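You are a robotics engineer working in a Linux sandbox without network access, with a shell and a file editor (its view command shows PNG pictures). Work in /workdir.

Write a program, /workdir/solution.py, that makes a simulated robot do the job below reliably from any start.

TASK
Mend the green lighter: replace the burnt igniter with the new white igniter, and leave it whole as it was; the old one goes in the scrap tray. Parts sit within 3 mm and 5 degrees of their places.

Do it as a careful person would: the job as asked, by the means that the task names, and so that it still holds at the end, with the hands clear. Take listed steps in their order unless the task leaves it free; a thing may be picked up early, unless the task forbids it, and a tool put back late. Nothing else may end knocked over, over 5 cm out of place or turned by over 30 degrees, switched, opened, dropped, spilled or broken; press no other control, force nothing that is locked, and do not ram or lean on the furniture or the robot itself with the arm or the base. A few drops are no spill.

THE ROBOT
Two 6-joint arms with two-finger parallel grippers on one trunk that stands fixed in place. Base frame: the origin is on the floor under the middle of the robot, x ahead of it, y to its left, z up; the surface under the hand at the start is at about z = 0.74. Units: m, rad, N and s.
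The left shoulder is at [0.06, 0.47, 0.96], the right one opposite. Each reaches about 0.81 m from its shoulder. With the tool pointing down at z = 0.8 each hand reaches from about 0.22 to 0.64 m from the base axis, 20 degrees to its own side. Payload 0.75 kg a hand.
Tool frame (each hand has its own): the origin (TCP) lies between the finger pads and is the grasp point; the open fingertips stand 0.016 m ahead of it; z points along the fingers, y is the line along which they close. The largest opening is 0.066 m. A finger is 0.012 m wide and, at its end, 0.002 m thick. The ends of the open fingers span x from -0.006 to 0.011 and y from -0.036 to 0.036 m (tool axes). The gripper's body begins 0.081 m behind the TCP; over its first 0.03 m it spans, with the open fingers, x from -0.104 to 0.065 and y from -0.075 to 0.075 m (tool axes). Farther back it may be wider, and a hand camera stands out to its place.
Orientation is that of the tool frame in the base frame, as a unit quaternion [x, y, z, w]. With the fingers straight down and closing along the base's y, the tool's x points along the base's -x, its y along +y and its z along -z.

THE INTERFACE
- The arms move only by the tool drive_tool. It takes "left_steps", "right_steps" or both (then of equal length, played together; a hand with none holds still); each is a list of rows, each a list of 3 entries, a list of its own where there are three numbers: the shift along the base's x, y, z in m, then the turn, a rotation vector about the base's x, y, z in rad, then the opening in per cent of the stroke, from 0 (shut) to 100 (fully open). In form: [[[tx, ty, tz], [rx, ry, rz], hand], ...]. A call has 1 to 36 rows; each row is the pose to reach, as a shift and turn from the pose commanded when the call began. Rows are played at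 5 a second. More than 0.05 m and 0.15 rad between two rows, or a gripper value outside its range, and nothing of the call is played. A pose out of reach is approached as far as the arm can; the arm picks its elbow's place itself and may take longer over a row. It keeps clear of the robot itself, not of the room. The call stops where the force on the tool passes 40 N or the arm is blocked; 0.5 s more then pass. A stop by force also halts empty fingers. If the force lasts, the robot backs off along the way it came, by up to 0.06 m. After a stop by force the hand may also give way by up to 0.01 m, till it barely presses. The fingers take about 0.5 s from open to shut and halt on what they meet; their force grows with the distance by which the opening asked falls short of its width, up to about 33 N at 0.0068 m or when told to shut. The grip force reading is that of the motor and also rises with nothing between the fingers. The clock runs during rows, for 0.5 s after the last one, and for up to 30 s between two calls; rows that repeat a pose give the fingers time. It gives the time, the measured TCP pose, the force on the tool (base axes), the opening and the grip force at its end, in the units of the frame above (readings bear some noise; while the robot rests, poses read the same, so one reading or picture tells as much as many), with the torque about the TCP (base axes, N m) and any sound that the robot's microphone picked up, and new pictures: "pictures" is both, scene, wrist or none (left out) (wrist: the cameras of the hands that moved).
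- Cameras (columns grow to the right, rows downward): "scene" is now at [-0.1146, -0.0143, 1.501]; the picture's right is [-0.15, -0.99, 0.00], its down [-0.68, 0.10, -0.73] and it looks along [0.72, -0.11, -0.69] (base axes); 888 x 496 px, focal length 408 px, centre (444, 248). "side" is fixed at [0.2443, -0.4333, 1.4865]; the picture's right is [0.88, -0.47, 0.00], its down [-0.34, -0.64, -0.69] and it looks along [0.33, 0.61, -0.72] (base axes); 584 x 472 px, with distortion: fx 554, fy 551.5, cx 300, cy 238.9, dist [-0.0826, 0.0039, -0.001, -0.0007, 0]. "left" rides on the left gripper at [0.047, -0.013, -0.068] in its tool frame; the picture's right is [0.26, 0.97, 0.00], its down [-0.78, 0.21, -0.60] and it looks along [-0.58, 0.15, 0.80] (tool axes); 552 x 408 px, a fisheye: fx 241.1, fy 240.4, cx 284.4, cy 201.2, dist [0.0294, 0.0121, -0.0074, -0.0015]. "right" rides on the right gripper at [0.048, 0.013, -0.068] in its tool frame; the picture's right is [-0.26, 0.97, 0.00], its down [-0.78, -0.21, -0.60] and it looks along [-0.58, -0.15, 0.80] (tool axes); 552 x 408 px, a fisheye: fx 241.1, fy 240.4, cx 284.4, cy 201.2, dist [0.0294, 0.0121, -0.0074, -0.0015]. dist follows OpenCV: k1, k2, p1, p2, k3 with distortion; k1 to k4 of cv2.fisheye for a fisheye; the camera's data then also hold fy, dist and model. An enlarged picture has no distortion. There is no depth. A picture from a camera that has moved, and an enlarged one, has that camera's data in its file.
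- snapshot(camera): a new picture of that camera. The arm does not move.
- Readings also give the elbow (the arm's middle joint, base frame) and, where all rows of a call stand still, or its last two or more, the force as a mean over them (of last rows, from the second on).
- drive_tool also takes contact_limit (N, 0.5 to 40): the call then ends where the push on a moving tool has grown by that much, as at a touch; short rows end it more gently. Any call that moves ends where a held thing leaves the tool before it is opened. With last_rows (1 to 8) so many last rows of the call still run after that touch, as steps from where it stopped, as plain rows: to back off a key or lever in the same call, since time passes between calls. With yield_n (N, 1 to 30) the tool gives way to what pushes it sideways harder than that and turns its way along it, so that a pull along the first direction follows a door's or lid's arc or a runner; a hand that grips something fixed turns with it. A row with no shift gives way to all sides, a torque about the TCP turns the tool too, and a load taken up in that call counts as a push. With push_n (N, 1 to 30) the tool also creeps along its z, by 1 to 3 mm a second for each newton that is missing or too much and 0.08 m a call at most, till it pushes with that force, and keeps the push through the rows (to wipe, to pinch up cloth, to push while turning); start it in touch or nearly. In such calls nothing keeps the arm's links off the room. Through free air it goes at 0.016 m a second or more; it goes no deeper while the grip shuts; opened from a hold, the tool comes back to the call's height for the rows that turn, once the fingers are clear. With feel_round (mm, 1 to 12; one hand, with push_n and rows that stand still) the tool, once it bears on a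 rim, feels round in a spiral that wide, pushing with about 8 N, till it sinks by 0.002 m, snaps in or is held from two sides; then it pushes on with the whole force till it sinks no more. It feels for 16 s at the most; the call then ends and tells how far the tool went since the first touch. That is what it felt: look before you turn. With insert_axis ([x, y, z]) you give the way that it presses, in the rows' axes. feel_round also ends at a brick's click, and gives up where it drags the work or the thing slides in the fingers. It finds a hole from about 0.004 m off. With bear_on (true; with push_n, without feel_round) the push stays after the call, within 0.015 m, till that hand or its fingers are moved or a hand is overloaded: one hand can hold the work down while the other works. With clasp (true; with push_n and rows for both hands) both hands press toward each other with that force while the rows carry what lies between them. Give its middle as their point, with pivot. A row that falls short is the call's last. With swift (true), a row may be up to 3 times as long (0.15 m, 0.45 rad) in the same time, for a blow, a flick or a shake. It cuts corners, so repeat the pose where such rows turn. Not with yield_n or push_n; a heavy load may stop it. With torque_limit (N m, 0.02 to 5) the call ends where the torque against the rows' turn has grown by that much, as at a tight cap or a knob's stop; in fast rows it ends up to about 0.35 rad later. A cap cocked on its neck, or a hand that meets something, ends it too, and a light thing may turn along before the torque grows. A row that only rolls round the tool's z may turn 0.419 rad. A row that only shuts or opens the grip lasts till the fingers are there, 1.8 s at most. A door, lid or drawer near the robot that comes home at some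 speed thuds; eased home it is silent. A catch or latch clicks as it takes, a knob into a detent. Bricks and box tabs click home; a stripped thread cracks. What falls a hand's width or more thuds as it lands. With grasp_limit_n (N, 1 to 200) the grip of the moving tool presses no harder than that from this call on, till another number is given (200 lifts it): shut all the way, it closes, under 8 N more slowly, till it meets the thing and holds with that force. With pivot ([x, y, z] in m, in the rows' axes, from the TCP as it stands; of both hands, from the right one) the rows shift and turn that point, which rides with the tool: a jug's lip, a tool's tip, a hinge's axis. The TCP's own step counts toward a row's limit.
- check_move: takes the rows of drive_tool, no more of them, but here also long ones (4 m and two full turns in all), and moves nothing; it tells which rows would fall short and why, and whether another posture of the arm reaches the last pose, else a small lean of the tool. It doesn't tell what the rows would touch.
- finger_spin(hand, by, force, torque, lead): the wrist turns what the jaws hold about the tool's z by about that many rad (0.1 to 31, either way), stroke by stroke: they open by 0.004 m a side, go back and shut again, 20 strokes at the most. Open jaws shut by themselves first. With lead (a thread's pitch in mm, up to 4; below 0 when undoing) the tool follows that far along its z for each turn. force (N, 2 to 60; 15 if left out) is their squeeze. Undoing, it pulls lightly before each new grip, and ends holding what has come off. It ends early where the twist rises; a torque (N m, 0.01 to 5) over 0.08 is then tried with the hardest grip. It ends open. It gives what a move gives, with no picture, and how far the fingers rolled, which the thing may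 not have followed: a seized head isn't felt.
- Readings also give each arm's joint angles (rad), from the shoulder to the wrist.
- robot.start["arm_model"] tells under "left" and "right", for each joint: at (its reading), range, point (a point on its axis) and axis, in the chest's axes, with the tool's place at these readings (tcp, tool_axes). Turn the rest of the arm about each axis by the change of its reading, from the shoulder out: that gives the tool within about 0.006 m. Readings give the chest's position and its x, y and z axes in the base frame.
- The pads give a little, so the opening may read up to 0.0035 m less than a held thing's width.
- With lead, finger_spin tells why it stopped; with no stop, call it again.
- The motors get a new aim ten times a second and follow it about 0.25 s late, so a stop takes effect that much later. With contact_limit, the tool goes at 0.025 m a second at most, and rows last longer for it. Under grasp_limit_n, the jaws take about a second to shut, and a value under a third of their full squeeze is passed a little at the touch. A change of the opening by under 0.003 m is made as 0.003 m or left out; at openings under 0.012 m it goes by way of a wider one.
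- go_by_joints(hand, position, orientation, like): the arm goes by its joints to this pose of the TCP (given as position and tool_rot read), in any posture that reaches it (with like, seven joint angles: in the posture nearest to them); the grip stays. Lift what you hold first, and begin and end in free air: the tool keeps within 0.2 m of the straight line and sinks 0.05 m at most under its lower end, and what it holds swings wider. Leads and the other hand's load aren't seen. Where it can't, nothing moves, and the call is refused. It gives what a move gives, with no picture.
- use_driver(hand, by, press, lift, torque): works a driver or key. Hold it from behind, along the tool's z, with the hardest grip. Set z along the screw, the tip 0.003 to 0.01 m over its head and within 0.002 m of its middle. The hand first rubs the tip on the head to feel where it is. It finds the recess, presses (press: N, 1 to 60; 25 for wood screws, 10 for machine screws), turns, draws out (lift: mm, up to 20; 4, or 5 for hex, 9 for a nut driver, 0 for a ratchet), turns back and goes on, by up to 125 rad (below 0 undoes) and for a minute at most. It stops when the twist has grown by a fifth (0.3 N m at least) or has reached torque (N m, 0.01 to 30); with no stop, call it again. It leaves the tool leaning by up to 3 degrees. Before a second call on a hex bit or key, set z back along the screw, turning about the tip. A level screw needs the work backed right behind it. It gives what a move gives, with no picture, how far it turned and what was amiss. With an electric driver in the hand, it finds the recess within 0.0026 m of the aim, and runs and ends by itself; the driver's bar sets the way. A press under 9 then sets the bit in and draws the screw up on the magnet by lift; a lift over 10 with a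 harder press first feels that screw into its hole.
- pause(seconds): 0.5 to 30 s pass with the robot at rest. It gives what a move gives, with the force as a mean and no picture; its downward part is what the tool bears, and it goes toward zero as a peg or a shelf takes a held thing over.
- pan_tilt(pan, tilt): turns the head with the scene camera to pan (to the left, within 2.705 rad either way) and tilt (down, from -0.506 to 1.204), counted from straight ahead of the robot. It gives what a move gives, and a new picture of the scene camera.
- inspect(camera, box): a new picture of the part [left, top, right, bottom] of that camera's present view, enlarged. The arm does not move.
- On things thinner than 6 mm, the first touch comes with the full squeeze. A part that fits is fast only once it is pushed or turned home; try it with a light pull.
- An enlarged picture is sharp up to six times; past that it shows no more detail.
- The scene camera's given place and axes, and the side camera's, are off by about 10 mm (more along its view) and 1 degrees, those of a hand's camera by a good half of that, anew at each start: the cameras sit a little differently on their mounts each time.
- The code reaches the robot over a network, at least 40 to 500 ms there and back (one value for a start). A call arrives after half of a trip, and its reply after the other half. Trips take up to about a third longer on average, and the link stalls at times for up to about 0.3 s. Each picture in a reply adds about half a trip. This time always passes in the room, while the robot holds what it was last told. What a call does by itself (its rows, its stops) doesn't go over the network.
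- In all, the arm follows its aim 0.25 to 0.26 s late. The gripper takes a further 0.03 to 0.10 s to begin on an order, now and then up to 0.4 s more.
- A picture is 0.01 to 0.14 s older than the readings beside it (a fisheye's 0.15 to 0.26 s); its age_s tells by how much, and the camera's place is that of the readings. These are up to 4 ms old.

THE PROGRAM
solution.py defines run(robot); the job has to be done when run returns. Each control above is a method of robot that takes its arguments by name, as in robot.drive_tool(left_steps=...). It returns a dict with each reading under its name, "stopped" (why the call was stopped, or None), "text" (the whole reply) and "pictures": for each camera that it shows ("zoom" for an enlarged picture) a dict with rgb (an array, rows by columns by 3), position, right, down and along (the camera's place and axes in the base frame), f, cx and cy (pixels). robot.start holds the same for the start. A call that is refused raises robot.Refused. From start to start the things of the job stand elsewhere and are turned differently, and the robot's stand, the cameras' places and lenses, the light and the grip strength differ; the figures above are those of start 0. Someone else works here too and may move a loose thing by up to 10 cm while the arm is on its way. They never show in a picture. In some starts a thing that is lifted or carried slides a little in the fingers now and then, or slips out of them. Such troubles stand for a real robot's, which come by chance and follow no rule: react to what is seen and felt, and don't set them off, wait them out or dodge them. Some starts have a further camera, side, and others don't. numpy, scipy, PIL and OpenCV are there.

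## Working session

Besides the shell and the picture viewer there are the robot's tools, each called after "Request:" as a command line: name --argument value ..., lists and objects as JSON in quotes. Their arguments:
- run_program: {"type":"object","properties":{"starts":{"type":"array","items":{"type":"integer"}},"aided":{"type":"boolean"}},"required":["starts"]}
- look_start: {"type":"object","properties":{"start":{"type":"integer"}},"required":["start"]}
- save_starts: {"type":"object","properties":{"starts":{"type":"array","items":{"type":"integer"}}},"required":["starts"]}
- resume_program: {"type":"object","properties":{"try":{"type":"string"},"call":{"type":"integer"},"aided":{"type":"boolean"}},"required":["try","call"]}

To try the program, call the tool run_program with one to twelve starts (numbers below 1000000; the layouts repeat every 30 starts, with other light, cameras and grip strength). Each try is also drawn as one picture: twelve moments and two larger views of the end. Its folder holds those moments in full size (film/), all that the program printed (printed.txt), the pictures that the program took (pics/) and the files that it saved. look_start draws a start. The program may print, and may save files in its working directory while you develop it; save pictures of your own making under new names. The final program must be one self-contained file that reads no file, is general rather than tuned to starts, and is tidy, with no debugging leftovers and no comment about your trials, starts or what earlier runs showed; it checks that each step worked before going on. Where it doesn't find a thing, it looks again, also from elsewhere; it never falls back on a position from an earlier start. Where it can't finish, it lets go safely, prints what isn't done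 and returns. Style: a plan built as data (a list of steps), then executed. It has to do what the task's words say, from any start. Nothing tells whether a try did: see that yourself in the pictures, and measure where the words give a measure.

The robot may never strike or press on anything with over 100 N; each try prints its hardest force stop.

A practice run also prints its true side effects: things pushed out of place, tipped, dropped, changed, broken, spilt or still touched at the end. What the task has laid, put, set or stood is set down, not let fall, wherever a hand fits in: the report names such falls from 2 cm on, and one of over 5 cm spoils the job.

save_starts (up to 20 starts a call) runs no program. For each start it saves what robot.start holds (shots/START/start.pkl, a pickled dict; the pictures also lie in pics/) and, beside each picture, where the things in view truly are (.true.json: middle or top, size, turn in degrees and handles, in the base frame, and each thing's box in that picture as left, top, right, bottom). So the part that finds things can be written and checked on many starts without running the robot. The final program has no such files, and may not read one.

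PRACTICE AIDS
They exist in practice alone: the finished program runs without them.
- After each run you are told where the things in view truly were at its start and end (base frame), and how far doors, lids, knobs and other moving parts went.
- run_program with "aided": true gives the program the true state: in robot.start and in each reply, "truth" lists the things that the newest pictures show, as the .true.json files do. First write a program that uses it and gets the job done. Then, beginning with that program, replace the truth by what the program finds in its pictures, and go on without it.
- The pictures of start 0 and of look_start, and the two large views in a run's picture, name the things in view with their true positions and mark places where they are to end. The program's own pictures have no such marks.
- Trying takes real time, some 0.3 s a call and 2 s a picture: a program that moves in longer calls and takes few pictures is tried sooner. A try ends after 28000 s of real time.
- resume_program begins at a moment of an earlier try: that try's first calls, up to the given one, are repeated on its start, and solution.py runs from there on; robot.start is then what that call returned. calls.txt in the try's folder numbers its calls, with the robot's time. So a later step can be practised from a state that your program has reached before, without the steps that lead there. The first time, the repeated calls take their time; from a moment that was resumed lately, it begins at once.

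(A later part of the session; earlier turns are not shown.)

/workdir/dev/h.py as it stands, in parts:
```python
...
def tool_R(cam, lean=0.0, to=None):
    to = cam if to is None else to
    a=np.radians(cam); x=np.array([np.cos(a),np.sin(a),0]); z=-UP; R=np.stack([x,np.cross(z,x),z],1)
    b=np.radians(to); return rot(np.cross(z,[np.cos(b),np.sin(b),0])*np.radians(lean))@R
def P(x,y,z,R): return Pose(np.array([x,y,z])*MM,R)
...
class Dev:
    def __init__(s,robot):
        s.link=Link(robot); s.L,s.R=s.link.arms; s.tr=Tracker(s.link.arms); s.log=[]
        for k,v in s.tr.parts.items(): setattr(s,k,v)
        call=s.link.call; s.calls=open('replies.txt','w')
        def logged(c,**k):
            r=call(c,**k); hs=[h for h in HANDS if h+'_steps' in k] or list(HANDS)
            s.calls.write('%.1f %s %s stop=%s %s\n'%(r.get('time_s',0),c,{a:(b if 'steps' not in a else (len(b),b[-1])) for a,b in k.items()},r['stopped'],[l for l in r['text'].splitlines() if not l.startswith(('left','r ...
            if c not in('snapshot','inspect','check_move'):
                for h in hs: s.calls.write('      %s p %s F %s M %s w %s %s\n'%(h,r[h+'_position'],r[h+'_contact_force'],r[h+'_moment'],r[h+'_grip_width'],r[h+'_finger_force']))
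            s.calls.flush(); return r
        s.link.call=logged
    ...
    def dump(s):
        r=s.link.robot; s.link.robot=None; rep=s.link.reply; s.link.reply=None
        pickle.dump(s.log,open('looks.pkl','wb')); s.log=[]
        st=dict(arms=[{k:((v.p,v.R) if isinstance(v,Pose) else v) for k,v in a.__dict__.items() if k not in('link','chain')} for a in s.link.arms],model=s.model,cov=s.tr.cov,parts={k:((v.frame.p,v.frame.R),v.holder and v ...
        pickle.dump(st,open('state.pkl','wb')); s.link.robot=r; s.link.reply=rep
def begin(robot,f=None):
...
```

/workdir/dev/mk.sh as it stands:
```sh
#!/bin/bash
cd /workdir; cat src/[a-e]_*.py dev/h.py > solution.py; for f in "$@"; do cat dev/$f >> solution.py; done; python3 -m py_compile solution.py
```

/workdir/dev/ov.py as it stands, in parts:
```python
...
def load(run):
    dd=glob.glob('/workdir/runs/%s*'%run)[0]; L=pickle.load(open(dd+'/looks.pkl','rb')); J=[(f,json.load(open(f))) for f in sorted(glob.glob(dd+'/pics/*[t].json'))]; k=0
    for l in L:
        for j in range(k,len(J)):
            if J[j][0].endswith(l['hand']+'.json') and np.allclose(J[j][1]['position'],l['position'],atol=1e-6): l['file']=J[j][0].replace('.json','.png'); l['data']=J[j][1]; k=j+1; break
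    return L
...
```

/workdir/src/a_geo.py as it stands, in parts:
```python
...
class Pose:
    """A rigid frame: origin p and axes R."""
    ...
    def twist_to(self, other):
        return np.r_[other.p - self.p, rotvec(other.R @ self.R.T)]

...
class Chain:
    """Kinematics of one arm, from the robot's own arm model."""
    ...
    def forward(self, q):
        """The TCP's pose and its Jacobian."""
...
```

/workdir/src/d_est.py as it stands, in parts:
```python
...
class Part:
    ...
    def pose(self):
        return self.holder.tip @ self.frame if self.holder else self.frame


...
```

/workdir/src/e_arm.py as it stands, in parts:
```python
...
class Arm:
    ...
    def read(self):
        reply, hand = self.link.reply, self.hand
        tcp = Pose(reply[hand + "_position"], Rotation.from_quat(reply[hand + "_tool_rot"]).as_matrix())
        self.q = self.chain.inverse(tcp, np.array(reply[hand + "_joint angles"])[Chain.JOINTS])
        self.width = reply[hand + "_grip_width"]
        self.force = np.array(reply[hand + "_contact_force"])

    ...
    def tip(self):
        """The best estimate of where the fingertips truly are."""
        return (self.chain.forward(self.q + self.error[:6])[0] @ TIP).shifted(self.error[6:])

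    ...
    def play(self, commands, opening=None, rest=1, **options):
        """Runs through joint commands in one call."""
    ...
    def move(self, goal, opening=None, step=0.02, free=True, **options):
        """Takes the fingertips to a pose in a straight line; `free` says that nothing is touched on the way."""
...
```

Request:
resume_program --try "031_start0" --call 316 --aided true

```text
start 0: the program ran to its end; ended at 348 s after 31 calls; force stops 0; side effects: gl shell was pushed out of place; picture: runs/032_start0/film.png
truly, at the start (base frame, m): white igniter middle [0.485, 0.285, 0.757], turned -90.0 degrees; red trigger middle [0.574, 0.172, 0.764], turned -90.0 degrees; green case cover middle [0.572, 0.202, 0.771], turned -90.0 degrees; nose collar middle [0.565, 0.116, 0.764], turned 88.0 degrees; scrap tray top [0.485, -0.135, 0.755], turned -90.0 degrees; scrap tray middle [0.485, -0.135, 0.762], turned -90.0 degrees; green lighter middle [0.572, 0.146, 0.76], turned -90.0 degrees; gas lighter board middle [0.555, 0.12, 0.745], turned -90.0 degrees
truly, at the end (base frame, m): gas tank middle [0.357, 0.054, 0.752], turned -92.0 degrees; white igniter middle [0.367, 0.008, 0.755], turned -92.0 degrees; red trigger middle [0.362, -0.029, 0.753], turned -92.0 degrees; green case cover middle [0.361, 0.001, 0.761], turned -92.0 degrees; nose collar middle [0.349, -0.166, 0.752], turned 0.0 degrees; burnt igniter middle [0.487, -0.136, 0.761], turned -90.0 degrees; scrap tray top [0.485, -0.135, 0.755], turned -90.0 degrees; green lighter middle [0.359, -0.055, 0.749], turned -92.0 degrees; scrap tray middle [0.485, -0.135, 0.762], turned -90.0 degrees; gas lighter board middle [0.555, 0.12, 0.745], turned -90.0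 degrees
look  left tip [363.6 211.7 808.1] d [ 0.4 -0.3  1.1 -0.  -0.   0. ] | cover 0.99 183 [362.  189.6 727. ] [-0.  -0.  -0.4]
look  left tip [363.6 212.3 771.9] d [-0.1 -0.2 -0.1  0.   0.  -0.1] | cover 0.99 183 [362.  189.7 727. ] [-0.  -0.  -0.4]
ease left tip [365.1 210.8 749. ] [ 1.2 -0.9  1.  -0.2 -0.6 -0. ] F [-0.2 -0.1  4. ] w 0.0657 0.0 e [ -9.  23.  -9.  42.   7. -51.]  []
ease left tip [363.6 211.5 745.6] [-0.3 -0.1 -0.4  0.1 -0.3 -0.2] F [-0.4  0.9  2.8] w 0.0657 0.1 e [-11.  22.  -6.  45.   7. -53.]  []
ease left tip [363.1 211.8 744.3] [-0.8  0.1 -0.1  0.3 -0.1 -0.3] F [-0.2 -0.2  3.7] w 0.0657 0.1 e [-11.  22.  -6.  54.   3. -59.]  []
look  left tip [364.2 211.6 796. ] d [0. 0. 0. 0. 0. 0.] | cover 0.99 163 [362.5 189.2 779. ] [-0.1  0.  -0.1]
look  left tip [358.3  80.8 789.2] d [ 0.6 -0.2 -0.4 -0.   0.   0.2] | lighter 0.61 79 [358.2 -53.2 740. ] [-0.  -0.  -2.4] | cover 0.99 163 [355.2  58.7 772. ] [ 0.5  1.1 -2.8]
look  left tip [358.8 -30.1 782.8] d [-0.5  0.  -0.  -0.   0.   0. ] | lighter 0.52 11 [358.2 -53.2 740. ] [-0.  -0.  -2.3] | cover 0.99 163 [356.  -52.2 765.7] [ 0.2  0.7 -2.5]
11 [-1.2  1.9  8.3] [ 0.5  0.1 -0.1] [-5.8  8.   2.2] []
9 [ 0.3 -0.5  8.9] [-0.  -0.1  0.3] [-3.3  5.1  3.1] []
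7 [ 0.7 -0.3  8.1] [ 0.1 -0.4  0.1] [-4.   5.9  2.7] []
5 [ 1.1 -0.8  6. ] [-0.  -0.5 -0. ] [ 0.6 -0.1  2.6] []
3.5 [-0.  -0.   3.5] [ 0.1 -0.1  0. ] [-6.2  6.8  2.6] []
2 [ 1.5 -1.4  3.8] [-0.3 -0.5  0.2] [0.1 0.7 4.3] []
0.5 [ 1.5 -1.9  3.3] [-0.4 -0.5  0.1] [ 2.3 -1.1  3.6] []
-1 [ 0.8 -0.6  2.2] [-0.  -0.3  0.3] [-2.6  4.1  5.6] []
look  left tip [361.4 -31.6 759.5] d [ 0.  -0.1  0.2 -0.  -0.   0. ] | lighter 0.77 10 [358.2 -53.2 740. ] [ 0.  -0.  -2.3] | cover 0.99 163 [359.  -53.9 742.4] [-0.1 -0.3 -2.1]
   T green case cover [0.361, 0.001, 0.761] [0.182, 0.054, 0.013] -92.0 1 [0.754, 0.768]
   T green lighter [0.359, -0.055, 0.749] [0.294, 0.054, 0.018] -92.0 1 [0.74, 0.759]
   T green case cover [0.361, 0.001, 0.761] [0.182, 0.054, 0.013] -92.0 0 [0.754, 0.767]
   T green lighter [0.359, -0.055, 0.749] [0.294, 0.054, 0.018] -92.0 0 [0.74, 0.758]
look  left tip [362.4 -32.5 788.1] d [-0.8  0.6 -2.5  0.2  0.2 -0.2] | lighter 0.92 195 [358.2 -53.2 740. ] [-0.   0.  -2.3]
   T green case cover [0.361, 0.001, 0.761] [0.182, 0.054, 0.013] -92.0 0 [0.754, 0.767]
   T green lighter [0.359, -0.055, 0.749] [0.294, 0.054, 0.018] -92.0 0 [0.74, 0.758]
```

```bash
cd /workdir && tail -1 runs/032_start0/calls.txt; cat > dev/f13.py <<'E'
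def run(robot):
    d=begin(robot,'032_start0'); L,R,tr=d.L,d.R,d.tr
    RL=tool_R(-90,24); RR=tool_R(90,24)
    f=lambda x:' '.join('%6.1f'%v for v in x*1e3)
    L.move(d.lighter.pose@P(6,62,70,RL)); L.move(d.lighter.pose@P(6,62,60,RL))
    print('lead',f(L.lead[0]),'|',f(L.lead[1]))
    def step(dc,rest=1):
        q=L.q.copy(); t=L.tip.p; L.play([L.command+np.array(dc)*1e-3],rest=rest); print('dc',dc,'dq',f(L.q-q),' e',f(L.command-L.q),' dp',f(L.tip.p-t))
    step([0,0,0,0,0,0]); step([0,0,0,0,0,0])
    for k in range(4): step([0,3,0,0,0,0])
    step([0,0,0,0,0,0])
    for v in (3,3,3,-3,-3,-3,-3,3,3): step([0,0,0,v,0,0])
    for v in (3,3,3,-3,-3,-3,-3,3,3): step([0,0,0,0,v,0])
    for v in (3,3,3,3,-3,-3,-3,-3,-3,-3,3,3,3): step([0,0,v,0,0,0])
    for v in (2,2,2,2,-2,-2,-2,-2,-2,2,2,2): step([v,0,0,0,0,0])
E
dev/mk.sh f13.py
```

```text
347 347.6 s snapshot
```

Request:
resume_program --try "032_start0" --call 347 --aided true

```text
start 0: the program ran to its end; ended at 401 s after 52 calls; force stops 0; side effects: gl shell was pushed out of place; picture: runs/033_start0/film.png
truly, at the start (base frame, m): white igniter middle [0.485, 0.285, 0.757], turned -90.0 degrees; red trigger middle [0.574, 0.172, 0.764], turned -90.0 degrees; green case cover middle [0.572, 0.202, 0.771], turned -90.0 degrees; nose collar middle [0.565, 0.116, 0.764], turned 88.0 degrees; scrap tray top [0.485, -0.135, 0.755], turned -90.0 degrees; scrap tray middle [0.485, -0.135, 0.762], turned -90.0 degrees; green lighter middle [0.572, 0.146, 0.76], turned -90.0 degrees; gas lighter board middle [0.555, 0.12, 0.745], turned -90.0 degrees
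truly, at the end (base frame, m): red trigger middle [0.362, -0.029, 0.753], turned -92.0 degrees; green case cover middle [0.361, 0.001, 0.761], turned -92.0 degrees; nose collar middle [0.349, -0.166, 0.752], turned 0.0 degrees; burnt igniter middle [0.487, -0.136, 0.761], turned -90.0 degrees; scrap tray top [0.485, -0.135, 0.755], turned -90.0 degrees; green lighter middle [0.359, -0.055, 0.749], turned -92.0 degrees; scrap tray middle [0.485, -0.135, 0.762], turned -90.0 degrees; gas lighter board middle [0.555, 0.12, 0.745], turned -90.0 degrees; gas lighter leaflet middle [0.807, 0.122, 0.873], turned -88.0 degrees
  dp    0.3   -0.7    0.8
dc [0, 0, -3, 0, 0, 0] dq   -1.6   -0.4    1.0    5.0   -3.7   -4.3  e   -6.3    1.5   -5.8   34.2  -15.8  -35.7  dp    0.8   -0.3    0.3
dc [0, 0, -3, 0, 0, 0] dq    0.9    0.4   -1.8   -3.9    0.9    2.5  e   -7.3    1.2   -7.2   38.2  -16.7  -38.2  dp    0.1   -0.2    0.1
dc [0, 0, -3, 0, 0, 0] dq   -0.3   -0.3   -2.7   -1.1   -5.2   -1.5  e   -7.0    1.6   -7.6   39.4  -11.5  -36.8  dp    1.8   -1.2    1.1
dc [0, 0, 3, 0, 0, 0] dq    0.7   -0.1   -0.2   -2.0   -4.2    1.3  e   -7.7    1.6   -4.2   41.3   -7.3  -38.0  dp    0.7   -0.5    0.2
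dc [0, 0, 3, 0, 0, 0] dq   -0.1    0.0    0.7   -0.2    1.3    0.1  e   -7.5    1.4   -1.9   41.4   -8.6  -38.1  dp   -0.3    0.4   -0.3
dc [0, 0, 3, 0, 0, 0] dq    0.2    1.1   -1.3   -0.8    2.0    1.2  e   -7.6    0.3    2.5   42.1  -10.7  -39.2  dp   -0.2    0.0   -0.3
dc [2, 0, 0, 0, 0, 0] dq    0.2   -0.0    1.2    0.5   -1.2   -0.5  e   -5.8    0.3    1.3   41.6   -9.5  -38.7  dp   -0.2    0.1   -0.3
dc [2, 0, 0, 0, 0, 0] dq    2.1   -0.3    1.0    0.1   -0.8   -1.1  e   -6.0    0.6    0.3   41.5   -8.7  -37.6  dp   -1.0   -0.5   -0.1
dc [2, 0, 0, 0, 0, 0] dq    2.7    0.1    1.0   -0.3   -1.9    2.3  e   -6.6    0.4   -0.7   41.8   -6.8  -39.9  dp   -1.1   -0.7   -0.3
dc [2, 0, 0, 0, 0, 0] dq    0.2   -0.2    1.2    0.4   -1.0   -0.4  e   -4.9    0.6   -1.8   41.4   -5.8  -39.5  dp   -0.2    0.1   -0.2
dc [-2, 0, 0, 0, 0, 0] dq    0.2   -0.2    1.3    0.0   -1.5    2.6  e   -7.0    0.9   -3.1   41.4   -4.3  -42.2  dp   -0.1    0.1   -0.2
dc [-2, 0, 0, 0, 0, 0] dq    0.2    0.0    0.4    0.1   -0.4   -0.1  e   -9.2    0.9   -3.5   41.2   -3.9  -42.1  dp   -0.1    0.0   -0.1
dc [-2, 0, 0, 0, 0, 0] dq    0.3    0.0    0.8    0.3   -0.8   -0.1  e  -11.5    0.8   -4.3   40.9   -3.1  -41.9  dp   -0.2    0.0   -0.2
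dc [-2, 0, 0, 0, 0, 0] dq   -1.8    0.4   -0.3    0.5    0.6   -2.1  e  -11.7    0.5   -4.0   40.4   -3.6  -39.8  dp    0.7    0.5   -0.1
dc [-2, 0, 0, 0, 0, 0] dq   -3.0    1.2   -1.6    0.7    1.3   -3.2  e  -10.6   -0.7   -2.5   39.6   -5.0  -36.6  dp    1.3    0.7   -0.2
dc [2, 0, 0, 0, 0, 0] dq   -0.2    0.8   -1.6   -0.9    2.7    1.0  e   -8.4   -1.5   -0.8   40.6   -7.7  -37.7  dp   -0.0    0.1   -0.1
dc [2, 0, 0, 0, 0, 0] dq    0.2    0.2    0.4    0.2   -0.6   -0.2  e   -6.6   -1.8   -1.2   40.4   -7.1  -37.5  dp   -0.1    0.0   -0.2
dc [2, 0, 0, 0, 0, 0] dq    0.9   -1.3    1.6   -0.3   -0.2   -0.4  e   -5.6   -0.5   -2.8   40.7   -6.8  -37.2  dp   -0.6    0.0    0.2
```

```bash
cd /workdir && cat runs/033_start0/printed.txt | head -34; head -12 runs/033_start0/replies.txt | cut -c1-250; cat runs/033_start0/pics/*left.json | head -40; python3 -c "
import pickle
s=pickle.load(open('shots/0/start.pkl','rb'))
print(s['text'][:1500]); print(s['arm_model']['left'])"
```

```text
lead  -11.0  -34.7   -1.1   39.6  -16.3  -46.8 |   -5.5    7.0    6.2   43.6  -12.3  -42.7
dc [0, 0, 0, 0, 0, 0] dq   -0.9    0.3    1.5    4.0   -0.9   -3.9  e   -9.8    6.4    4.4   38.3  -17.5  -41.9  dp   -0.1    0.2   -0.4
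dc [0, 0, 0, 0, 0, 0] dq   -0.4    0.7   -0.2    0.4   -0.3   -0.9  e   -9.4    5.7    4.6   37.9  -17.2  -41.0  dp    0.2    0.1   -0.3
dc [0, 3, 0, 0, 0, 0] dq   -0.1    1.0    0.4    1.3   -3.2   -1.8  e   -9.1    7.6    4.0   36.4  -13.9  -39.0  dp    0.3   -0.2   -0.5
dc [0, 3, 0, 0, 0, 0] dq    0.6    1.2    4.4   -0.3   -8.2    1.4  e   -9.7    9.4   -0.5   36.5   -5.7  -40.2  dp    0.1    0.3   -1.7
dc [0, 3, 0, 0, 0, 0] dq   -0.6    4.2   -0.4   -0.7    4.8   -1.2  e   -9.0    8.2   -0.2   37.0  -10.4  -38.7  dp   -0.9    1.2   -2.4
dc [0, 3, 0, 0, 0, 0] dq   -0.3    2.4    0.8    1.0   -1.0   -1.6  e   -8.8    8.6   -0.9   36.0   -9.5  -37.2  dp   -0.2    0.4   -1.5
dc [0, 0, 0, 0, 0, 0] dq   -0.1    0.2    0.5    0.3   -0.5   -0.6  e   -8.7    8.4   -1.3   35.7   -8.9  -36.6  dp    0.0    0.1   -0.2
dc [0, 0, 0, 3, 0, 0] dq    0.8    0.2   -0.0   -3.1   -0.8    2.7  e   -9.4    8.3   -1.3   41.7   -8.2  -39.3  dp    0.0    0.0   -0.2
dc [0, 0, 0, 3, 0, 0] dq   -0.7    1.2   -1.6    2.3    2.9   -1.7  e   -8.7    7.1    0.3   42.5  -11.2  -37.6  dp   -0.1   -0.0   -0.2
dc [0, 0, 0, 3, 0, 0] dq    0.2    0.9   -0.9   -1.7    3.3    4.9  e   -9.0    6.4    1.2   47.2  -14.6  -42.6  dp   -0.4    0.3   -0.4
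dc [0, 0, 0, -3, 0, 0] dq   -0.2    0.4   -0.3    0.1    0.0   -0.2  e   -8.8    5.9    1.5   44.1  -14.5  -42.3  dp    0.1    0.0   -0.1
dc [0, 0, 0, -3, 0, 0] dq    0.4   -0.7    2.2    0.8   -3.9    1.8  e   -9.2    6.5   -0.6   40.3  -10.5  -44.1  dp    0.0   -0.1   -0.1
dc [0, 0, 0, -3, 0, 0] dq   -1.2    1.6   -2.4    2.5    4.3   -6.3  e   -8.0    4.8    1.7   34.8  -14.7  -37.8  dp   -0.1    0.1   -0.2
dc [0, 0, 0, -3, 0, 0] dq   -0.1    0.2    0.5    0.3   -0.5   -0.6  e   -7.9    4.5    1.2   31.4  -14.1  -37.2  dp   -0.0    0.1   -0.2
dc [0, 0, 0, 3, 0, 0] dq    0.5   -1.1    3.8   -0.9   -5.3    1.2  e   -8.4    5.8   -2.6   35.4   -8.8  -38.4  dp    0.1    0.3   -0.4
dc [0, 0, 0, 3, 0, 0] dq   -0.1   -0.0    0.5    0.2   -0.3   -0.4  e   -8.2    5.9   -3.0   38.2   -8.6  -38.0  dp   -0.0    0.1   -0.1
dc [0, 0, 0, 0, 3, 0] dq   -0.8    1.0   -1.2    2.4    2.7   -2.0  e   -7.4    4.8   -1.8   35.8   -8.3  -36.1  dp   -0.1    0.1   -0.2
dc [0, 0, 0, 0, 3, 0] dq    1.1   -0.4    1.2   -2.2   -3.4    1.9  e   -8.6    5.2   -3.0   38.1   -2.0  -38.1  dp    0.0   -0.2   -0.1
dc [0, 0, 0, 0, 3, 0] dq   -0.8    0.9   -2.2    1.7   11.7    1.8  e   -7.8    4.2   -0.7   36.5  -10.7  -40.0  dp   -1.4    0.9   -0.2
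dc [0, 0, 0, 0, -3, 0] dq   -0.1   -0.2    1.3    0.5   -0.9   -0.8  e   -7.7    4.5   -2.0   35.9  -12.8  -39.2  dp   -0.1    0.2   -0.2
dc [0, 0, 0, 0, -3, 0] dq    0.2    0.5   -0.3   -5.3   -0.6    0.8  e   -7.8    4.0   -1.8   41.1  -15.2  -39.9  dp    0.4    0.4   -0.4
dc [0, 0, 0, 0, -3, 0] dq   -0.2    0.2   -0.4   -0.0    0.2   -0.1  e   -7.6    3.9   -1.5   41.1  -18.4  -39.7  dp    0.1   -0.0   -0.0
dc [0, 0, 0, 0, -3, 0] dq   -0.9    0.1    0.2    3.1  -10.1   -2.0  e   -6.7    3.8   -1.8   37.9  -11.3  -37.6  dp    1.9   -1.1    0.4
dc [0, 0, 0, 0, 3, 0] dq   -0.0    0.4    0.1    0.2   -0.4   -0.3  e   -6.7    3.4   -1.8   37.8   -7.9  -37.4  dp   -0.0    0.0   -0.2
dc [0, 0, 0, 0, 3, 0] dq    0.8   -0.2    0.7   -2.9   -1.2    2.5  e   -7.6    3.6   -2.5   40.7   -3.8  -39.9  dp   -0.1    0.1   -0.2
dc [0, 0, 3, 0, 0, 0] dq    0.6    0.4    0.8    0.4   -1.3   -0.1  e   -8.1    3.0   -0.1   40.3   -2.5  -39.8  dp   -0.3   -0.1   -0.4
dc [0, 0, 3, 0, 0, 0] dq   -0.3    0.3   -0.1    4.3    6.0   -0.7  e   -7.8    2.6    3.0   35.9   -8.6  -39.0  dp   -1.3    0.3   -0.2
dc [0, 0, 3, 0, 0, 0] dq   -0.3    0.7    6.3    4.2    0.3   -5.6  e   -7.4    1.9   -0.2   31.6   -9.0  -33.3  dp   -1.8    1.5   -2.1
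dc [0, 0, 3, 0, 0, 0] dq    0.5   -0.2    0.8   -2.8   -1.1    2.1  e   -7.8    2.1    2.0   34.3   -7.9  -35.3  dp    0.0    0.2   -0.2
dc [0, 0, -3, 0, 0, 0] dq   -0.8    0.4    0.4    2.9    1.8   -2.5  e   -7.1    1.7   -1.5   31.5   -9.7  -32.9  dp   -0.3    0.3   -0.3
dc [0, 0, -3, 0, 0, 0] dq   -0.5   -0.3    0.6   -1.2    4.1   -0.3  e   -6.7    2.1   -5.1   32.8  -13.8  -32.6  dp   -0.6    0.8   -0.2
dc [0, 0, -3, 0, 0, 0] dq    1.1    1.2   -6.4   -6.2    5.8    7.2  e   -7.9    1.0   -1.7   39.1  -19.6  -39.9  dp    0.3   -0.7    0.8
dc [0, 0, -3, 0, 0, 0] dq   -1.6   -0.4    1.0    5.0   -3.7   -4.3  e   -6.3    1.5   -5.8   34.2  -15.8  -35.7  dp    0.8   -0.3    0.3
349.1 drive_tool {'left_steps': (4, [[0.0046, 0.044, 0.0184], [0.0005, 0.0177, 0.0026], 100.0])} stop=None []
      left p [0.3683, 0.0123, 0.8314] F [7.3, -10.5, -4.4] M [-0.08, -0.16, 0.09] w 0.0657 0.0
350.1 drive_tool {'left_steps': (2, [[-0.0036, 0.0059, -0.0375], [0.0381, 0.0313, -0.0031], 100.0])} stop=None []
      left p [0.366, 0.0157, 0.815] F [0.2, -1.0, 3.3] M [0.16, 0.08, -0.09] w 0.0657 0.1
351.2 drive_tool {'left_steps': (2, [[0.0, 0.0, 0.0], [0.0, 0.0, 0.0], 100.0])} stop=None []
      left p [0.3659, 0.0159, 0.8146] F [-0.3, -0.9, 2.2] M [0.17, 0.09, -0.08] w 0.0657 0.0
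352.2 drive_tool {'left_steps': (2, [[0.0, 0.0, 0.0], [0.0, 0.0, 0.0], 100.0])} stop=None []
      left p [0.3661, 0.016, 0.8143] F [-0.2, -0.2, 3.7] M [0.17, 0.09, -0.06] w 0.0657 0.1
353.2 drive_tool {'left_steps': (2, [[-0.0003, 0.0003, -0.0016], [0.0023, 0.0019, -0.0], 100.0])} stop=None []
      left p [0.3664, 0.0158, 0.8138] F [1.1, -2.1, 3.0] M [0.17, 0.13, -0.09] w 0.0657 0.1
354.2 drive_tool {'left_steps': (2, [[-0.0003, 0.0003, -0.0016], [0.0023, 0.0019, -0.0], 100.0])} stop=None []
      left p [0.3664, 0.0161, 0.8121] F [0.8, -2.6, 2.9] M [0.14, 0.14, -0.07] w 0.0657 0.0
{"position": [0.3727, -0.0425, 0.8858], "right": [-0.976, -0.1996, 0.0873], "down": [-0.1754, 0.9578, 0.2278], "along": [-0.1291, 0.207, -0.9698], "f": 241.1, "cx": 284.4, "cy": 201.2, "fy": 240.4, "dist": [0.0294, 0.0121, -0.0074, -0.0015], "model": "fisheye", "age_s": 0.166}time_s: 0.0
left_position: [0.3609, 0.2633, 1.0886]
left_tool_rot: [0.0, 1.0, 0.003, -0.004]
left_contact_force: [0.6, -1.0, -0.5]
left_moment: [-0.02, 0.0, 0.02]
left_grip_width: 0.0659
left_finger_force: 0.1
left_joint angles: [0.602, 0.031, 0.0, 1.438, 0.0, 1.682, 0.602]
left_elbow: [0.1171, 0.4311, 1.258]
right_position: [0.2866, -0.0444, 1.0596]
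right_tool_rot: [-0.001, 1.0, -0.005, -0.003]
right_contact_force: [-0.2, -0.1, 0.3]
right_moment: [-0.02, 0.01, 0.01]
right_grip_width: 0.0659
right_finger_force: 0.1
right_joint angles: [1.08, 0.476, 0.0, 0.894, 0.002, 1.785, 1.079]
right_elbow: [0.15, -0.302, 1.199]
chest position: [0.0002, -0.0001, 0.9601]
chest axes: [[1.0, 0.0004, 0.0], [-0.0004, 1.0, 0.0], [0.0, 0.0, 1.0]]
head pan, tilt: [-0.154, 0.757]
{'at': [0.60214, 0.03176, 0.00017, 1.43798, 0.00087, 1.68285, 0.60161], 'range': [[-3.05433, 3.05433], [-1.81514, 1.22173], [0.0, 0.0], [0.03491, 3.10669], [-3.05433, 3.05433], [-1.8326, 2.19911], [-3.05433, 3.05433]], 'point': [[0.06, 0.47, -0.0481], [0.06, 0.47, 0.0], [0.06, 0.47, 0.0], [0.1169, 0.4309, 0.298], [0.2809, 0.3182, 0.3182], [0.3629, 0.2619, 0.3282], [0.3619, 0.2624, 0.2235]], 'axis': [[0.0, 0.0, -1.0], [0.5664, 0.8241, 0.0], [0.0, 0.0, 0.0], [0.5664, 0.8241, 0.0], [-0.8199, 0.5635, -0.1009], [0.5665, 0.8241, -0.0008], [0.0095, -0.0055, 0.9999]], 'slides': [False, False, False, False, False, False, False], 'tcp': [0.361, 0.263, 0.1285], 'tool_axes': [[-1.0, -0.0003, 0.0087], [-0.0002, 1.0, 0.0055], [-0.0087, 0.0055, -0.9999]]}
```

```bash
cd /workdir && python3 - <<'E'
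s=open('dev/h.py').read()
s=s.replace("            s.calls.flush(); return r","            s.raw.append(dict({a:b for a,b in r.items() if a not in('pictures','truth','text')},control=c,cmd=[a.command.copy() for a in s.link.arms]))\n            s.calls.flush(); return r")
s=s.replace("s.log=[]\n        for k,v","s.log=[]; s.raw=[]\n        for k,v")
s=s.replace("pickle.dump(s.log,open('looks.pkl','wb'));","pickle.dump(s.raw,open('raw.pkl','wb')); pickle.dump(s.log,open('looks.pkl','wb'));")
open('dev/h.py','w').write(s)
E
cat > dev/f13.py <<'E'
def run(robot):
    d=begin(robot,'032_start0'); L,R,tr=d.L,d.R,d.tr
    RL=tool_R(-90,24); RR=tool_R(90,24)
    for p in ((200,100,100),(100,300,200),(100,100,50),(-50,200,60)): L.move(d.lighter.pose@P(*p,RL))
    L.move(d.lighter.pose@P(6,62,70,RL)); L.move(d.lighter.pose@P(6,62,60,RL))
    def step(dc,rest=1): L.play([L.command+np.array(dc)*1e-3],rest=rest)
    step([0,0,0,0,0,0])
    for k in range(4): step([0,3,0,0,0,0])
    for j,a in ((3,4),(4,4),(5,4),(2,4),(0,2)):
        for v in (1,1,1,1,-1,-1,-1,-1,-1,-1,1,1,1,1): step(np.eye(6)[j]*v*a)
    d.dump()
E
dev/mk.sh f13.py
```

```text
(no output)
```

Request:
resume_program --try "032_start0" --call 347 --aided true

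```text
start 0: the program ran to its end; ended at 439 s after 81 calls; force stops 0; side effects: gl shell was pushed out of place; picture: runs/034_start0/film.png
truly, at the start (base frame, m): white igniter middle [0.485, 0.285, 0.757], turned -90.0 degrees; red trigger middle [0.574, 0.172, 0.764], turned -90.0 degrees; green case cover middle [0.572, 0.202, 0.771], turned -90.0 degrees; nose collar middle [0.565, 0.116, 0.764], turned 88.0 degrees; scrap tray top [0.485, -0.135, 0.755], turned -90.0 degrees; scrap tray middle [0.485, -0.135, 0.762], turned -90.0 degrees; green lighter middle [0.572, 0.146, 0.76], turned -90.0 degrees; gas lighter board middle [0.555, 0.12, 0.745], turned -90.0 degrees
truly, at the end (base frame, m): red trigger middle [0.362, -0.029, 0.753], turned -92.0 degrees; green case cover middle [0.361, 0.001, 0.761], turned -92.0 degrees; nose collar middle [0.349, -0.166, 0.752], turned 0.0 degrees; burnt igniter middle [0.487, -0.136, 0.761], turned -90.0 degrees; scrap tray top [0.485, -0.135, 0.755], turned -90.0 degrees; green lighter middle [0.359, -0.055, 0.749], turned -92.0 degrees; scrap tray middle [0.485, -0.135, 0.762], turned -90.0 degrees; gas lighter board middle [0.555, 0.12, 0.745], turned -90.0 degrees; gas lighter leaflet middle [0.807, 0.122, 0.873], turned -88.0 degrees
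```

```bash
cd /workdir && cat > /tmp/a.py <<'E'
exec(open('dev/ov.py').read())
raw=pickle.load(open('runs/034_start0/raw.pkl','rb')); st=pickle.load(open('runs/034_start0/state.pkl','rb'))
ch=Chain(st['model']['left'],np.array([0.0002,-0.0001,0.9601]))
f=lambda x:' '.join('%6.1f'%v for v in x*1e3)
prev=None
for i,r in enumerate(raw[:-1]):
    q=np.array(r['left_joint angles'])[Chain.JOINTS]; t=Pose(r['left_position'],Rotation.from_quat(r['left_tool_rot']).as_matrix())
    c=raw[i+1]['cmd'][0]
    print(i,'res',f(ch.forward(q)[0].twist_to(t)),'| e',f(c-q),'| dq',f(q-prev[0]) if prev else '','| dp',f(t.p-prev[1].p) if prev else '', r['chest position'] if i<3 else '')
    prev=(q,t)
E
python3 /tmp/a.py
```

```text
0 res   -0.5   -0.1   -0.2    0.2    0.2   -0.7 | e   -7.3  -19.0   29.5   22.9  -23.3  -19.0 | dq  | dp  [0.0002, -0.0001, 0.9601]
1 res   -0.2    0.5    0.0   -1.1    0.1    1.2 | e  -11.1  -27.5    7.4   26.5    0.3  -26.2 | dq -267.0 -818.0 1236.0   69.0 -237.0 -372.0 | dp  -86.9  200.9   68.2 [0.0002, -0.0001, 0.9601]
2 res   -0.2    0.3   -0.6   -0.0    0.6   -0.0 | e   -6.7    7.7  -11.6   34.2   -9.9  -29.8 | dq  372.0  506.0 -346.0  -24.0 -269.0  292.0 | dp  -12.2 -195.2 -153.3 [0.0002, -0.0001, 0.9601]
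3 res    0.3    0.6   -0.5    0.4    0.6    2.7 | e  -11.0  -14.6    5.8   65.7  -10.0  -71.6 | dq   37.0 -520.0  868.0  222.0 -359.0 -252.0 | dp -136.8   98.9   29.0 
4 res    0.2    0.3   -0.3   -0.8   -0.6    1.5 | e   -6.5    9.9  -15.3   41.0   -3.4  -37.7 | dq  139.0  352.0 -614.0 -212.0  213.0  372.0 | dp   43.4 -133.9   -8.3 
5 res    0.1    0.0    0.4   -2.1   -2.1    0.6 | e   -6.4    6.3   -7.1   44.8  -13.4  -46.1 | dq    2.0   11.0  -14.0   -5.0  -12.0   12.0 | dp    3.5   -4.1   -0.7 
6 res   -0.3   -0.0    0.1    1.0   -0.1   -0.5 | e   -6.4    6.3   -7.1   42.8   -9.4  -46.1 | dq    0.0    0.0    0.0    2.0   -4.0    0.0 | dp    0.1   -0.7    0.0 
7 res   -0.2    0.1   -0.2    0.4   -2.2   -0.7 | e   -6.3    9.4   -7.1   40.8   -7.6  -45.1 | dq    0.0    0.0    0.0    2.0   -2.0   -1.0 | dp    0.2   -0.3   -0.1 
8 res   -0.3   -0.3    0.2   -0.5    1.5   -0.3 | e   -6.2   10.6   -7.2   39.7   -2.7  -39.0 | dq    0.0    2.0    0.0    1.0   -5.0   -6.0 | dp    0.5   -0.8   -0.5 
9 res   -0.0   -0.1   -0.5   -2.0   -0.6   -0.0 | e   -6.1   10.7   -7.3   33.7   -4.8  -38.0 | dq    0.0    3.0    0.0    6.0    2.0   -1.0 | dp   -0.8    0.2   -2.1 
10 res   -0.1   -0.3    0.1   -0.8   -2.0    0.1 | e   -6.0    8.9   -7.4   42.7   -4.9  -44.9 | dq    0.0    5.0    0.0   -9.0    0.0    7.0 | dp    0.1    1.3   -2.6 
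11 res   -0.8    0.1   -0.8    0.8    1.0    0.8 | e   -6.0    8.8   -5.3   36.8   -6.9  -38.9 | dq    0.0    0.0   -2.0   10.0    2.0   -6.0 | dp   -1.3   -1.0    0.1 
12 res   -0.8    0.1   -1.0   -0.1    0.3   -0.2 | e   -6.0    8.8   -5.2   38.9   -8.0  -39.0 | dq    0.0    0.0    0.0    2.0    1.0    0.0 | dp   -0.3   -0.1   -0.1 
13 res   -0.5   -0.2    0.1   -1.6   -1.0   -0.2 | e   -6.0    6.7   -5.1   43.0   -8.1  -39.0 | dq    0.0    2.0    0.0    0.0    0.0    0.0 | dp    0.1    0.0    0.0 
14 res    0.3    0.5    0.1   -0.2    0.6    1.0 | e   -8.0    6.7   -4.9   42.1   -8.1  -39.1 | dq    2.0    0.0    0.0    5.0    0.0    0.0 | dp   -0.5   -0.5    0.2 
15 res    0.4    0.5    0.0   -0.3   -1.0    1.2 | e   -8.0    6.7   -5.1   36.0   -7.1  -39.0 | dq    0.0    0.0    0.0    2.0   -1.0    0.0 | dp    0.1   -0.3    0.1 
16 res    0.4    0.5   -0.2   -0.3   -1.0    1.2 | e   -8.0    6.8   -5.2   31.9   -7.0  -39.0 | dq    0.0    0.0    0.0    0.0    0.0    0.0 | dp    0.0    0.0   -0.2 
17 res    0.8    0.1    0.3   -2.1   -2.1    1.7 | e   -8.0    2.8   -1.3   41.8  -14.9  -40.9 | dq    0.0    4.0   -4.0  -14.0    8.0    2.0 | dp    0.6    1.3   -1.5 
18 res    0.8    0.2    0.1   -1.6   -1.4    1.3 | e   -8.0    2.9   -1.4   37.7  -13.9  -40.9 | dq    0.0    0.0    0.0    0.0   -1.0    0.0 | dp    0.2    0.0   -0.1 
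19 res    0.6    0.3    0.4   -1.8   -1.4    1.4 | e   -8.0    2.9   -1.5   38.6  -11.8  -40.8 | dq    0.0    0.0    0.0   -5.0   -2.0    0.0 | dp    0.5    0.4    0.1 
20 res    0.1    0.6    0.1    2.3   -0.2   -0.6 | e   -8.0    3.0   -1.6   34.5   -9.8  -40.8 | dq    0.0    0.0    0.0    0.0   -2.0    0.0 | dp   -0.1    0.1   -0.2 
21 res    0.1    0.6   -0.1    2.3   -0.2   -0.6 | e   -8.0    2.9   -1.5   38.6   -9.8  -40.8 | dq    0.0    0.0    0.0    0.0    0.0    0.0 | dp    0.0    0.0   -0.2 
22 res   -0.0    0.5   -0.4    1.3    1.1    0.5 | e   -8.0    2.9   -1.4   44.7   -9.9  -40.9 | dq    0.0    0.0    0.0   -2.0    0.0    0.0 | dp    0.0    0.1   -0.4 
23 res   -0.1    0.4   -0.6    0.7    2.3   -0.1 | e   -8.0    2.8   -1.3   41.8   -9.9  -37.9 | dq    0.0    0.0    0.0    7.0    0.0   -3.0 | dp   -0.6   -0.8    0.1 
24 res   -0.3    1.0   -0.7    0.4    2.8    0.9 | e   -8.0    2.8   -1.2   40.9   -8.0  -39.0 | dq    0.0    0.0    0.0    5.0   -2.0    1.0 | dp   -0.3   -0.1    0.2 
25 res   -0.0    0.9   -0.3    1.0    0.3    0.7 | e   -8.0    1.8   -1.0   41.9   -8.2  -41.0 | dq    0.0    1.0    0.0   -1.0    4.0    2.0 | dp   -0.4    0.5   -0.3 
26 res   -0.1    0.9   -0.5    1.0    0.3    0.7 | e   -7.9    1.8   -0.8   41.9   -4.4  -41.1 | dq    0.0    0.0    0.0    0.0    0.0    0.0 | dp   -0.1    0.0   -0.2 
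27 res   -0.3    0.6   -0.4    1.6    0.3    2.3 | e   -7.9    1.8   -0.7   42.0  -12.6  -43.1 | dq    0.0    0.0    0.0    0.0   12.0    2.0 | dp   -2.1    0.9   -0.4 
28 res   -0.3    0.6   -0.5    1.6    2.5   -1.1 | e   -7.9    1.8   -0.5   42.0   -8.8  -43.2 | dq    0.0    0.0    0.0    0.0    0.0    0.0 | dp    0.0    0.0   -0.1 
29 res   -0.4    0.6   -0.6    1.6    2.5   -1.1 | e   -7.9    1.8   -0.7   42.0  -12.6  -43.1 | dq    0.0    0.0    0.0    0.0    0.0    0.0 | dp   -0.1    0.0   -0.1 
30 res   -0.4    0.6   -0.6    0.2    0.9   -0.3 | e   -7.9    1.8   -0.8   40.9  -14.4  -43.1 | dq    0.0    0.0    0.0    1.0   -2.0    0.0 | dp    0.2   -0.3    0.1 
31 res   -0.3    0.5   -0.6    0.2    0.9   -0.3 | e   -8.0    1.8   -1.0   40.9  -18.2  -43.0 | dq    0.0    0.0    0.0    0.0    0.0    0.0 | dp    0.1   -0.1    0.0 
32 res   -0.3    0.5   -0.8    1.0    1.6   -0.3 | e   -8.0    1.8   -0.2   40.9  -22.0  -43.0 | dq    0.0    0.0   -1.0    0.0    0.0    0.0 | dp    0.2   -0.2    0.2 
33 res   -0.0    0.3   -0.8    1.7   -0.1    0.7 | e   -8.0    1.8   -0.4   43.9  -13.8  -44.9 | dq    0.0    0.0    0.0   -3.0  -12.0    2.0 | dp    2.5   -1.2    0.3 
34 res    0.2    0.2    0.1    1.0    0.3   -1.3 | e   -8.1   -0.2   -0.5   41.8  -15.6  -44.9 | dq    0.0    2.0    0.0    2.0   -2.0    0.0 | dp    0.2   -0.3    0.0 
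35 res    0.3    0.1    0.0   -0.7   -1.6    0.2 | e   -8.0   -0.2   -0.4   40.9  -10.8  -42.9 | dq    0.0    0.0    0.0    1.0   -1.0   -2.0 | dp    0.2   -0.3    0.0 
36 res    0.2    0.0   -0.1   -1.0   -0.5   -0.1 | e   -8.0   -0.2   -0.2   43.9  -12.0  -46.0 | dq    0.0    0.0    0.0   -3.0    5.0    3.0 | dp   -0.7    0.8   -0.5 
37 res    0.1    0.0   -0.2   -1.0   -0.5   -0.1 | e   -8.0   -0.2   -0.0   43.9   -8.2  -46.0 | dq    0.0    0.0    0.0    0.0    0.0    0.0 | dp   -0.1    0.0   -0.1 
38 res   -0.2    0.1   -0.2    0.7   -1.0   -0.5 | e   -7.9   -0.2   -0.8   43.9   -2.4  -46.1 | dq    0.0    0.0    1.0    0.0   -2.0    0.0 | dp   -0.2    0.1   -0.2 
39 res   -0.5    0.2   -0.2    0.2    0.4    0.0 | e   -7.9   -0.2   -0.9   40.9   -4.3  -41.0 | dq    0.0    0.0    0.0    3.0    2.0   -1.0 | dp   -0.8    0.0    0.0 
40 res   -0.2    0.2   -0.4    0.5    0.2    0.4 | e   -7.9   -0.2   -0.9   40.8   -6.3  -36.9 | dq    0.0    0.0    0.0    0.0    2.0    0.0 | dp   -0.1    0.2   -0.2 
41 res   -0.4    0.4   -0.5    1.2   -0.0   -0.2 | e   -7.9   -0.2   -1.0   41.7   -6.2  -42.9 | dq    0.0    0.0    0.0   -1.0    0.0   10.0 | dp   -0.1    0.3   -0.2 
42 res   -0.5    0.2   -0.8    1.2    3.3    0.5 | e   -7.9   -0.2   -1.0   38.7   -6.2  -36.8 | dq    0.0    0.0    0.0    3.0    0.0   -2.0 | dp   -0.3   -0.5   -0.1 
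43 res   -0.6    0.3   -0.9    1.2    3.3    0.5 | e   -7.9   -0.2   -1.0   38.7   -6.2  -40.9 | dq    0.0    0.0    0.0    0.0    0.0    0.0 | dp   -0.1    0.1   -0.1 
44 res   -0.2   -0.3   -0.3   -0.3    2.0    0.5 | e   -7.9   -0.2   -2.9   38.8   -6.3  -44.9 | dq    0.0    0.0    2.0    0.0    0.0    0.0 | dp    0.0    0.0   -0.1 
45 res    0.1    0.1   -0.4   -0.5    0.8   -0.1 | e   -7.9   -0.2   -2.9   43.9   -9.3  -48.0 | dq    0.0    0.0    0.0   -5.0    3.0   -1.0 | dp    0.1    1.2   -0.4 
46 res   -0.3    0.7   -1.0    0.3   -0.5    0.2 | e   -7.9   -0.2   -0.8   40.9   -9.4  -43.1 | dq    0.0    0.0   -2.0    3.0    0.0   -9.0 | dp   -0.2   -0.3    0.1 
47 res   -0.4    0.6   -1.0    1.7    1.1   -1.0 | e   -7.9   -0.3   -0.8   41.0   -9.5  -45.1 | dq    0.0    0.0    0.0    0.0    0.0   -2.0 | dp   -0.1   -0.1    0.0 
48 res    0.2   -0.1    0.5   -0.9   -1.7   -1.1 | e   -7.9   -2.3   -2.7   35.1   -9.5  -35.2 | dq    0.0    2.0    2.0    6.0    0.0  -14.0 | dp   -0.4   -0.5    0.1 
49 res    0.1   -0.0    0.4   -0.9   -1.7   -1.1 | e   -7.9   -2.3   -2.8   35.0   -9.5  -31.1 | dq    0.0    0.0    0.0    0.0    0.0    0.0 | dp   -0.1    0.1   -0.1 
50 res    0.1   -0.0    0.4   -1.4   -1.9   -1.5 | e   -7.9   -2.2   -2.8   41.9  -13.4  -43.1 | dq    0.0    0.0    0.0   -7.0    4.0   16.0 | dp   -0.2    1.1   -0.5 
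51 res   -0.1    0.2   -0.2    0.1   -1.4   -0.6 | e   -7.9   -2.2   -0.9   41.9  -13.3  -44.0 | dq    0.0    0.0   -2.0    0.0    0.0    5.0 | dp    0.3   -0.3    0.1 
52 res   -0.4    0.4   -0.2    1.2    0.1   -1.3 | e   -7.9   -2.2   -0.9   41.8  -11.3  -39.9 | dq    0.0    0.0    0.0    0.0   -2.0    0.0 | dp    0.0    0.0    0.0 
53 res   -0.7    0.4   -0.2    2.1    0.9   -0.6 | e   -7.9   -2.4    3.2   34.8  -11.2  -32.9 | dq    0.0    0.0    0.0    7.0    0.0   -7.0 | dp   -0.8   -0.7    0.4 
54 res   -0.5    0.4   -0.3    1.1    0.9    0.7 | e   -8.0   -2.6    5.4   36.7  -11.2  -39.9 | dq    0.0    0.0    2.0   -2.0    0.0    7.0 | dp   -0.1    0.7   -0.8 
55 res   -0.3    0.1   -0.3    0.9    1.0    0.4 | e   -8.0   -2.7    7.5   36.7  -11.1  -39.9 | dq    0.0    0.0    2.0    0.0    0.0    0.0 | dp   -0.3    0.3   -0.7 
56 res    0.1   -0.3    0.1   -0.7   -1.1    0.2 | e   -8.1   -2.8    2.6   34.7  -11.0  -37.9 | dq    0.0    0.0    9.0    2.0    0.0   -2.0 | dp   -1.7    1.8   -2.2 
57 res    0.4   -0.2   -0.0   -0.1   -1.6   -0.8 | e   -8.0   -2.7   -1.5   34.7  -13.1  -37.9 | dq    0.0    0.0    0.0    0.0    2.0    0.0 | dp   -0.1    0.3   -0.2 
58 res   -0.1    0.4   -0.6    1.4   -0.3   -0.8 | e   -8.0   -2.6   -3.6   34.7  -13.2  -37.9 | dq    0.0    0.0   -2.0    0.0    0.0    0.0 | dp    0.0    0.0    0.0 
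59 res   -0.2    0.4   -0.6    1.1    0.1    0.6 | e   -7.9   -2.4   -5.8   40.8  -13.2  -37.9 | dq    0.0    0.0   -2.0   -6.0    0.0    0.0 | dp    0.8    0.1    0.4 
60 res    0.1    0.1   -0.3   -1.3   -0.2    0.8 | e   -7.9   -2.2   -4.9   43.8  -13.3  -41.9 | dq    0.0    0.0   -5.0   -3.0    0.0    4.0 | dp    1.6   -1.3    1.6 
61 res   -0.0    0.5   -0.6    1.7    1.6    1.0 | e   -7.9   -2.0   -7.1   33.8  -13.4  -34.9 | dq    0.0    0.0   -2.0   10.0    0.0   -7.0 | dp   -0.4   -1.2    0.8 
62 res    0.2    0.1   -0.3   -0.5    0.3   -1.4 | e   -8.0   -2.2   -4.0   33.9  -16.4  -35.1 | dq    0.0    0.0   -7.0    0.0    3.0    0.0 | dp    1.3   -1.9    2.4 
63 res    0.2    0.3    0.3   -0.5    0.3   -1.4 | e   -7.9   -4.0    1.9   33.8  -16.4  -34.9 | dq    0.0    2.0   -2.0    0.0    0.0    0.0 | dp    0.2   -0.1    0.1 
64 res   -0.2    0.5    0.1   -0.2    1.8    0.6 | e   -7.9   -4.2    6.1   33.8  -13.3  -34.9 | dq    0.0    0.0    0.0    0.0   -3.0    0.0 | dp    0.1   -0.2   -0.1 
65 res    0.2    0.1    0.3   -0.7   -0.5   -1.8 | e   -7.9   -4.4    6.2   31.8  -13.2  -33.0 | dq    0.0    0.0    4.0    2.0    0.0   -2.0 | dp   -0.6    0.5   -0.9 
66 res    0.6   -0.0    0.7   -0.9   -0.6    1.5 | e   -8.0   -4.6    1.4   31.7  -11.2  -30.9 | dq    0.0    0.0    9.0    0.0   -2.0   -2.0 | dp   -1.3    2.1   -2.3 
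67 res    0.5    0.2    0.4   -0.9   -0.6    1.5 | e   -6.0   -4.5    1.4   31.8  -11.1  -31.0 | dq    0.0    0.0    0.0    0.0    0.0    0.0 | dp   -0.1    0.2   -0.3 
68 res   -0.4   -0.3    0.4   -1.3   -1.3   -1.3 | e   -5.1   -4.5    0.4   38.8  -11.1  -38.0 | dq    1.0    0.0    1.0   -7.0    0.0    7.0 | dp   -1.0    0.2   -0.7 
69 res   -0.0    0.2    0.1   -1.3    0.8    1.3 | e   -7.1   -4.5    0.3   40.8   -9.1  -40.0 | dq    4.0    0.0    0.0   -2.0   -2.0    2.0 | dp   -1.0   -0.7   -0.3 
70 res    0.5    0.7   -0.0    0.3    1.0   -0.2 | e   -7.1   -4.5    0.3   40.8   -9.1  -42.1 | dq    2.0    0.0    0.0    0.0    0.0    2.0 | dp   -0.4   -0.1   -0.1 
71 res    0.4    0.7   -0.2    0.3    1.0   -0.2 | e   -9.1   -4.5    0.3   40.8   -9.1  -42.0 | dq    0.0    0.0    0.0    0.0    0.0    0.0 | dp   -0.1    0.0   -0.2 
72 res    0.7    0.3    0.3   -1.3   -0.2   -0.2 | e  -11.1   -4.5   -1.6   40.8   -9.1  -42.0 | dq    0.0    0.0    2.0    0.0    0.0    0.0 | dp   -0.1    0.1   -0.1 
73 res    0.7    0.4    0.2   -1.3   -0.2   -0.2 | e  -13.0   -4.5   -1.6   40.8   -9.1  -42.0 | dq    0.0    0.0    0.0    0.0    0.0    0.0 | dp    0.0    0.1   -0.1 
74 res   -0.3   -0.1    0.2    0.3   -0.1   -0.3 | e  -11.0   -4.6   -1.6   40.7   -9.2  -37.9 | dq   -4.0    0.0    0.0    0.0    0.0   -4.0 | dp    0.8    0.7    0.0 
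75 res   -0.3   -0.0    0.0    1.4    1.4   -1.0 | e  -13.0   -4.6   -1.6   40.7   -7.2  -37.9 | dq    0.0    0.0    0.0    0.0   -2.0    0.0 | dp    0.3   -0.1   -0.1 
76 res   -0.2    0.5   -0.3    1.2    2.3    0.2 | e  -11.9   -4.5   -1.6   40.7   -7.2  -37.9 | dq   -3.0    0.0    0.0    0.0    0.0    0.0 | dp    1.5    1.4   -0.3 
77 res   -0.2    0.6   -0.4    1.2    2.3    0.2 | e  -10.0   -4.6   -1.6   40.7   -7.2  -37.9 | dq    0.0    0.0    0.0    0.0    0.0    0.0 | dp    0.0    0.1   -0.1 
78 res    0.3    0.0    0.1    0.5   -0.7    1.8 | e   -8.0   -4.6   -3.6   40.7   -6.2  -37.9 | dq    0.0    0.0    2.0    0.0   -1.0    0.0 | dp    0.2   -0.1   -0.1 
79 res    0.1    0.1   -0.0   -1.1   -0.9   -2.2 | e   -6.0   -4.5   -3.6   40.8   -6.1  -42.0 | dq    0.0    0.0    0.0    0.0    0.0    4.0 | dp   -0.2    0.1   -0.1 
```

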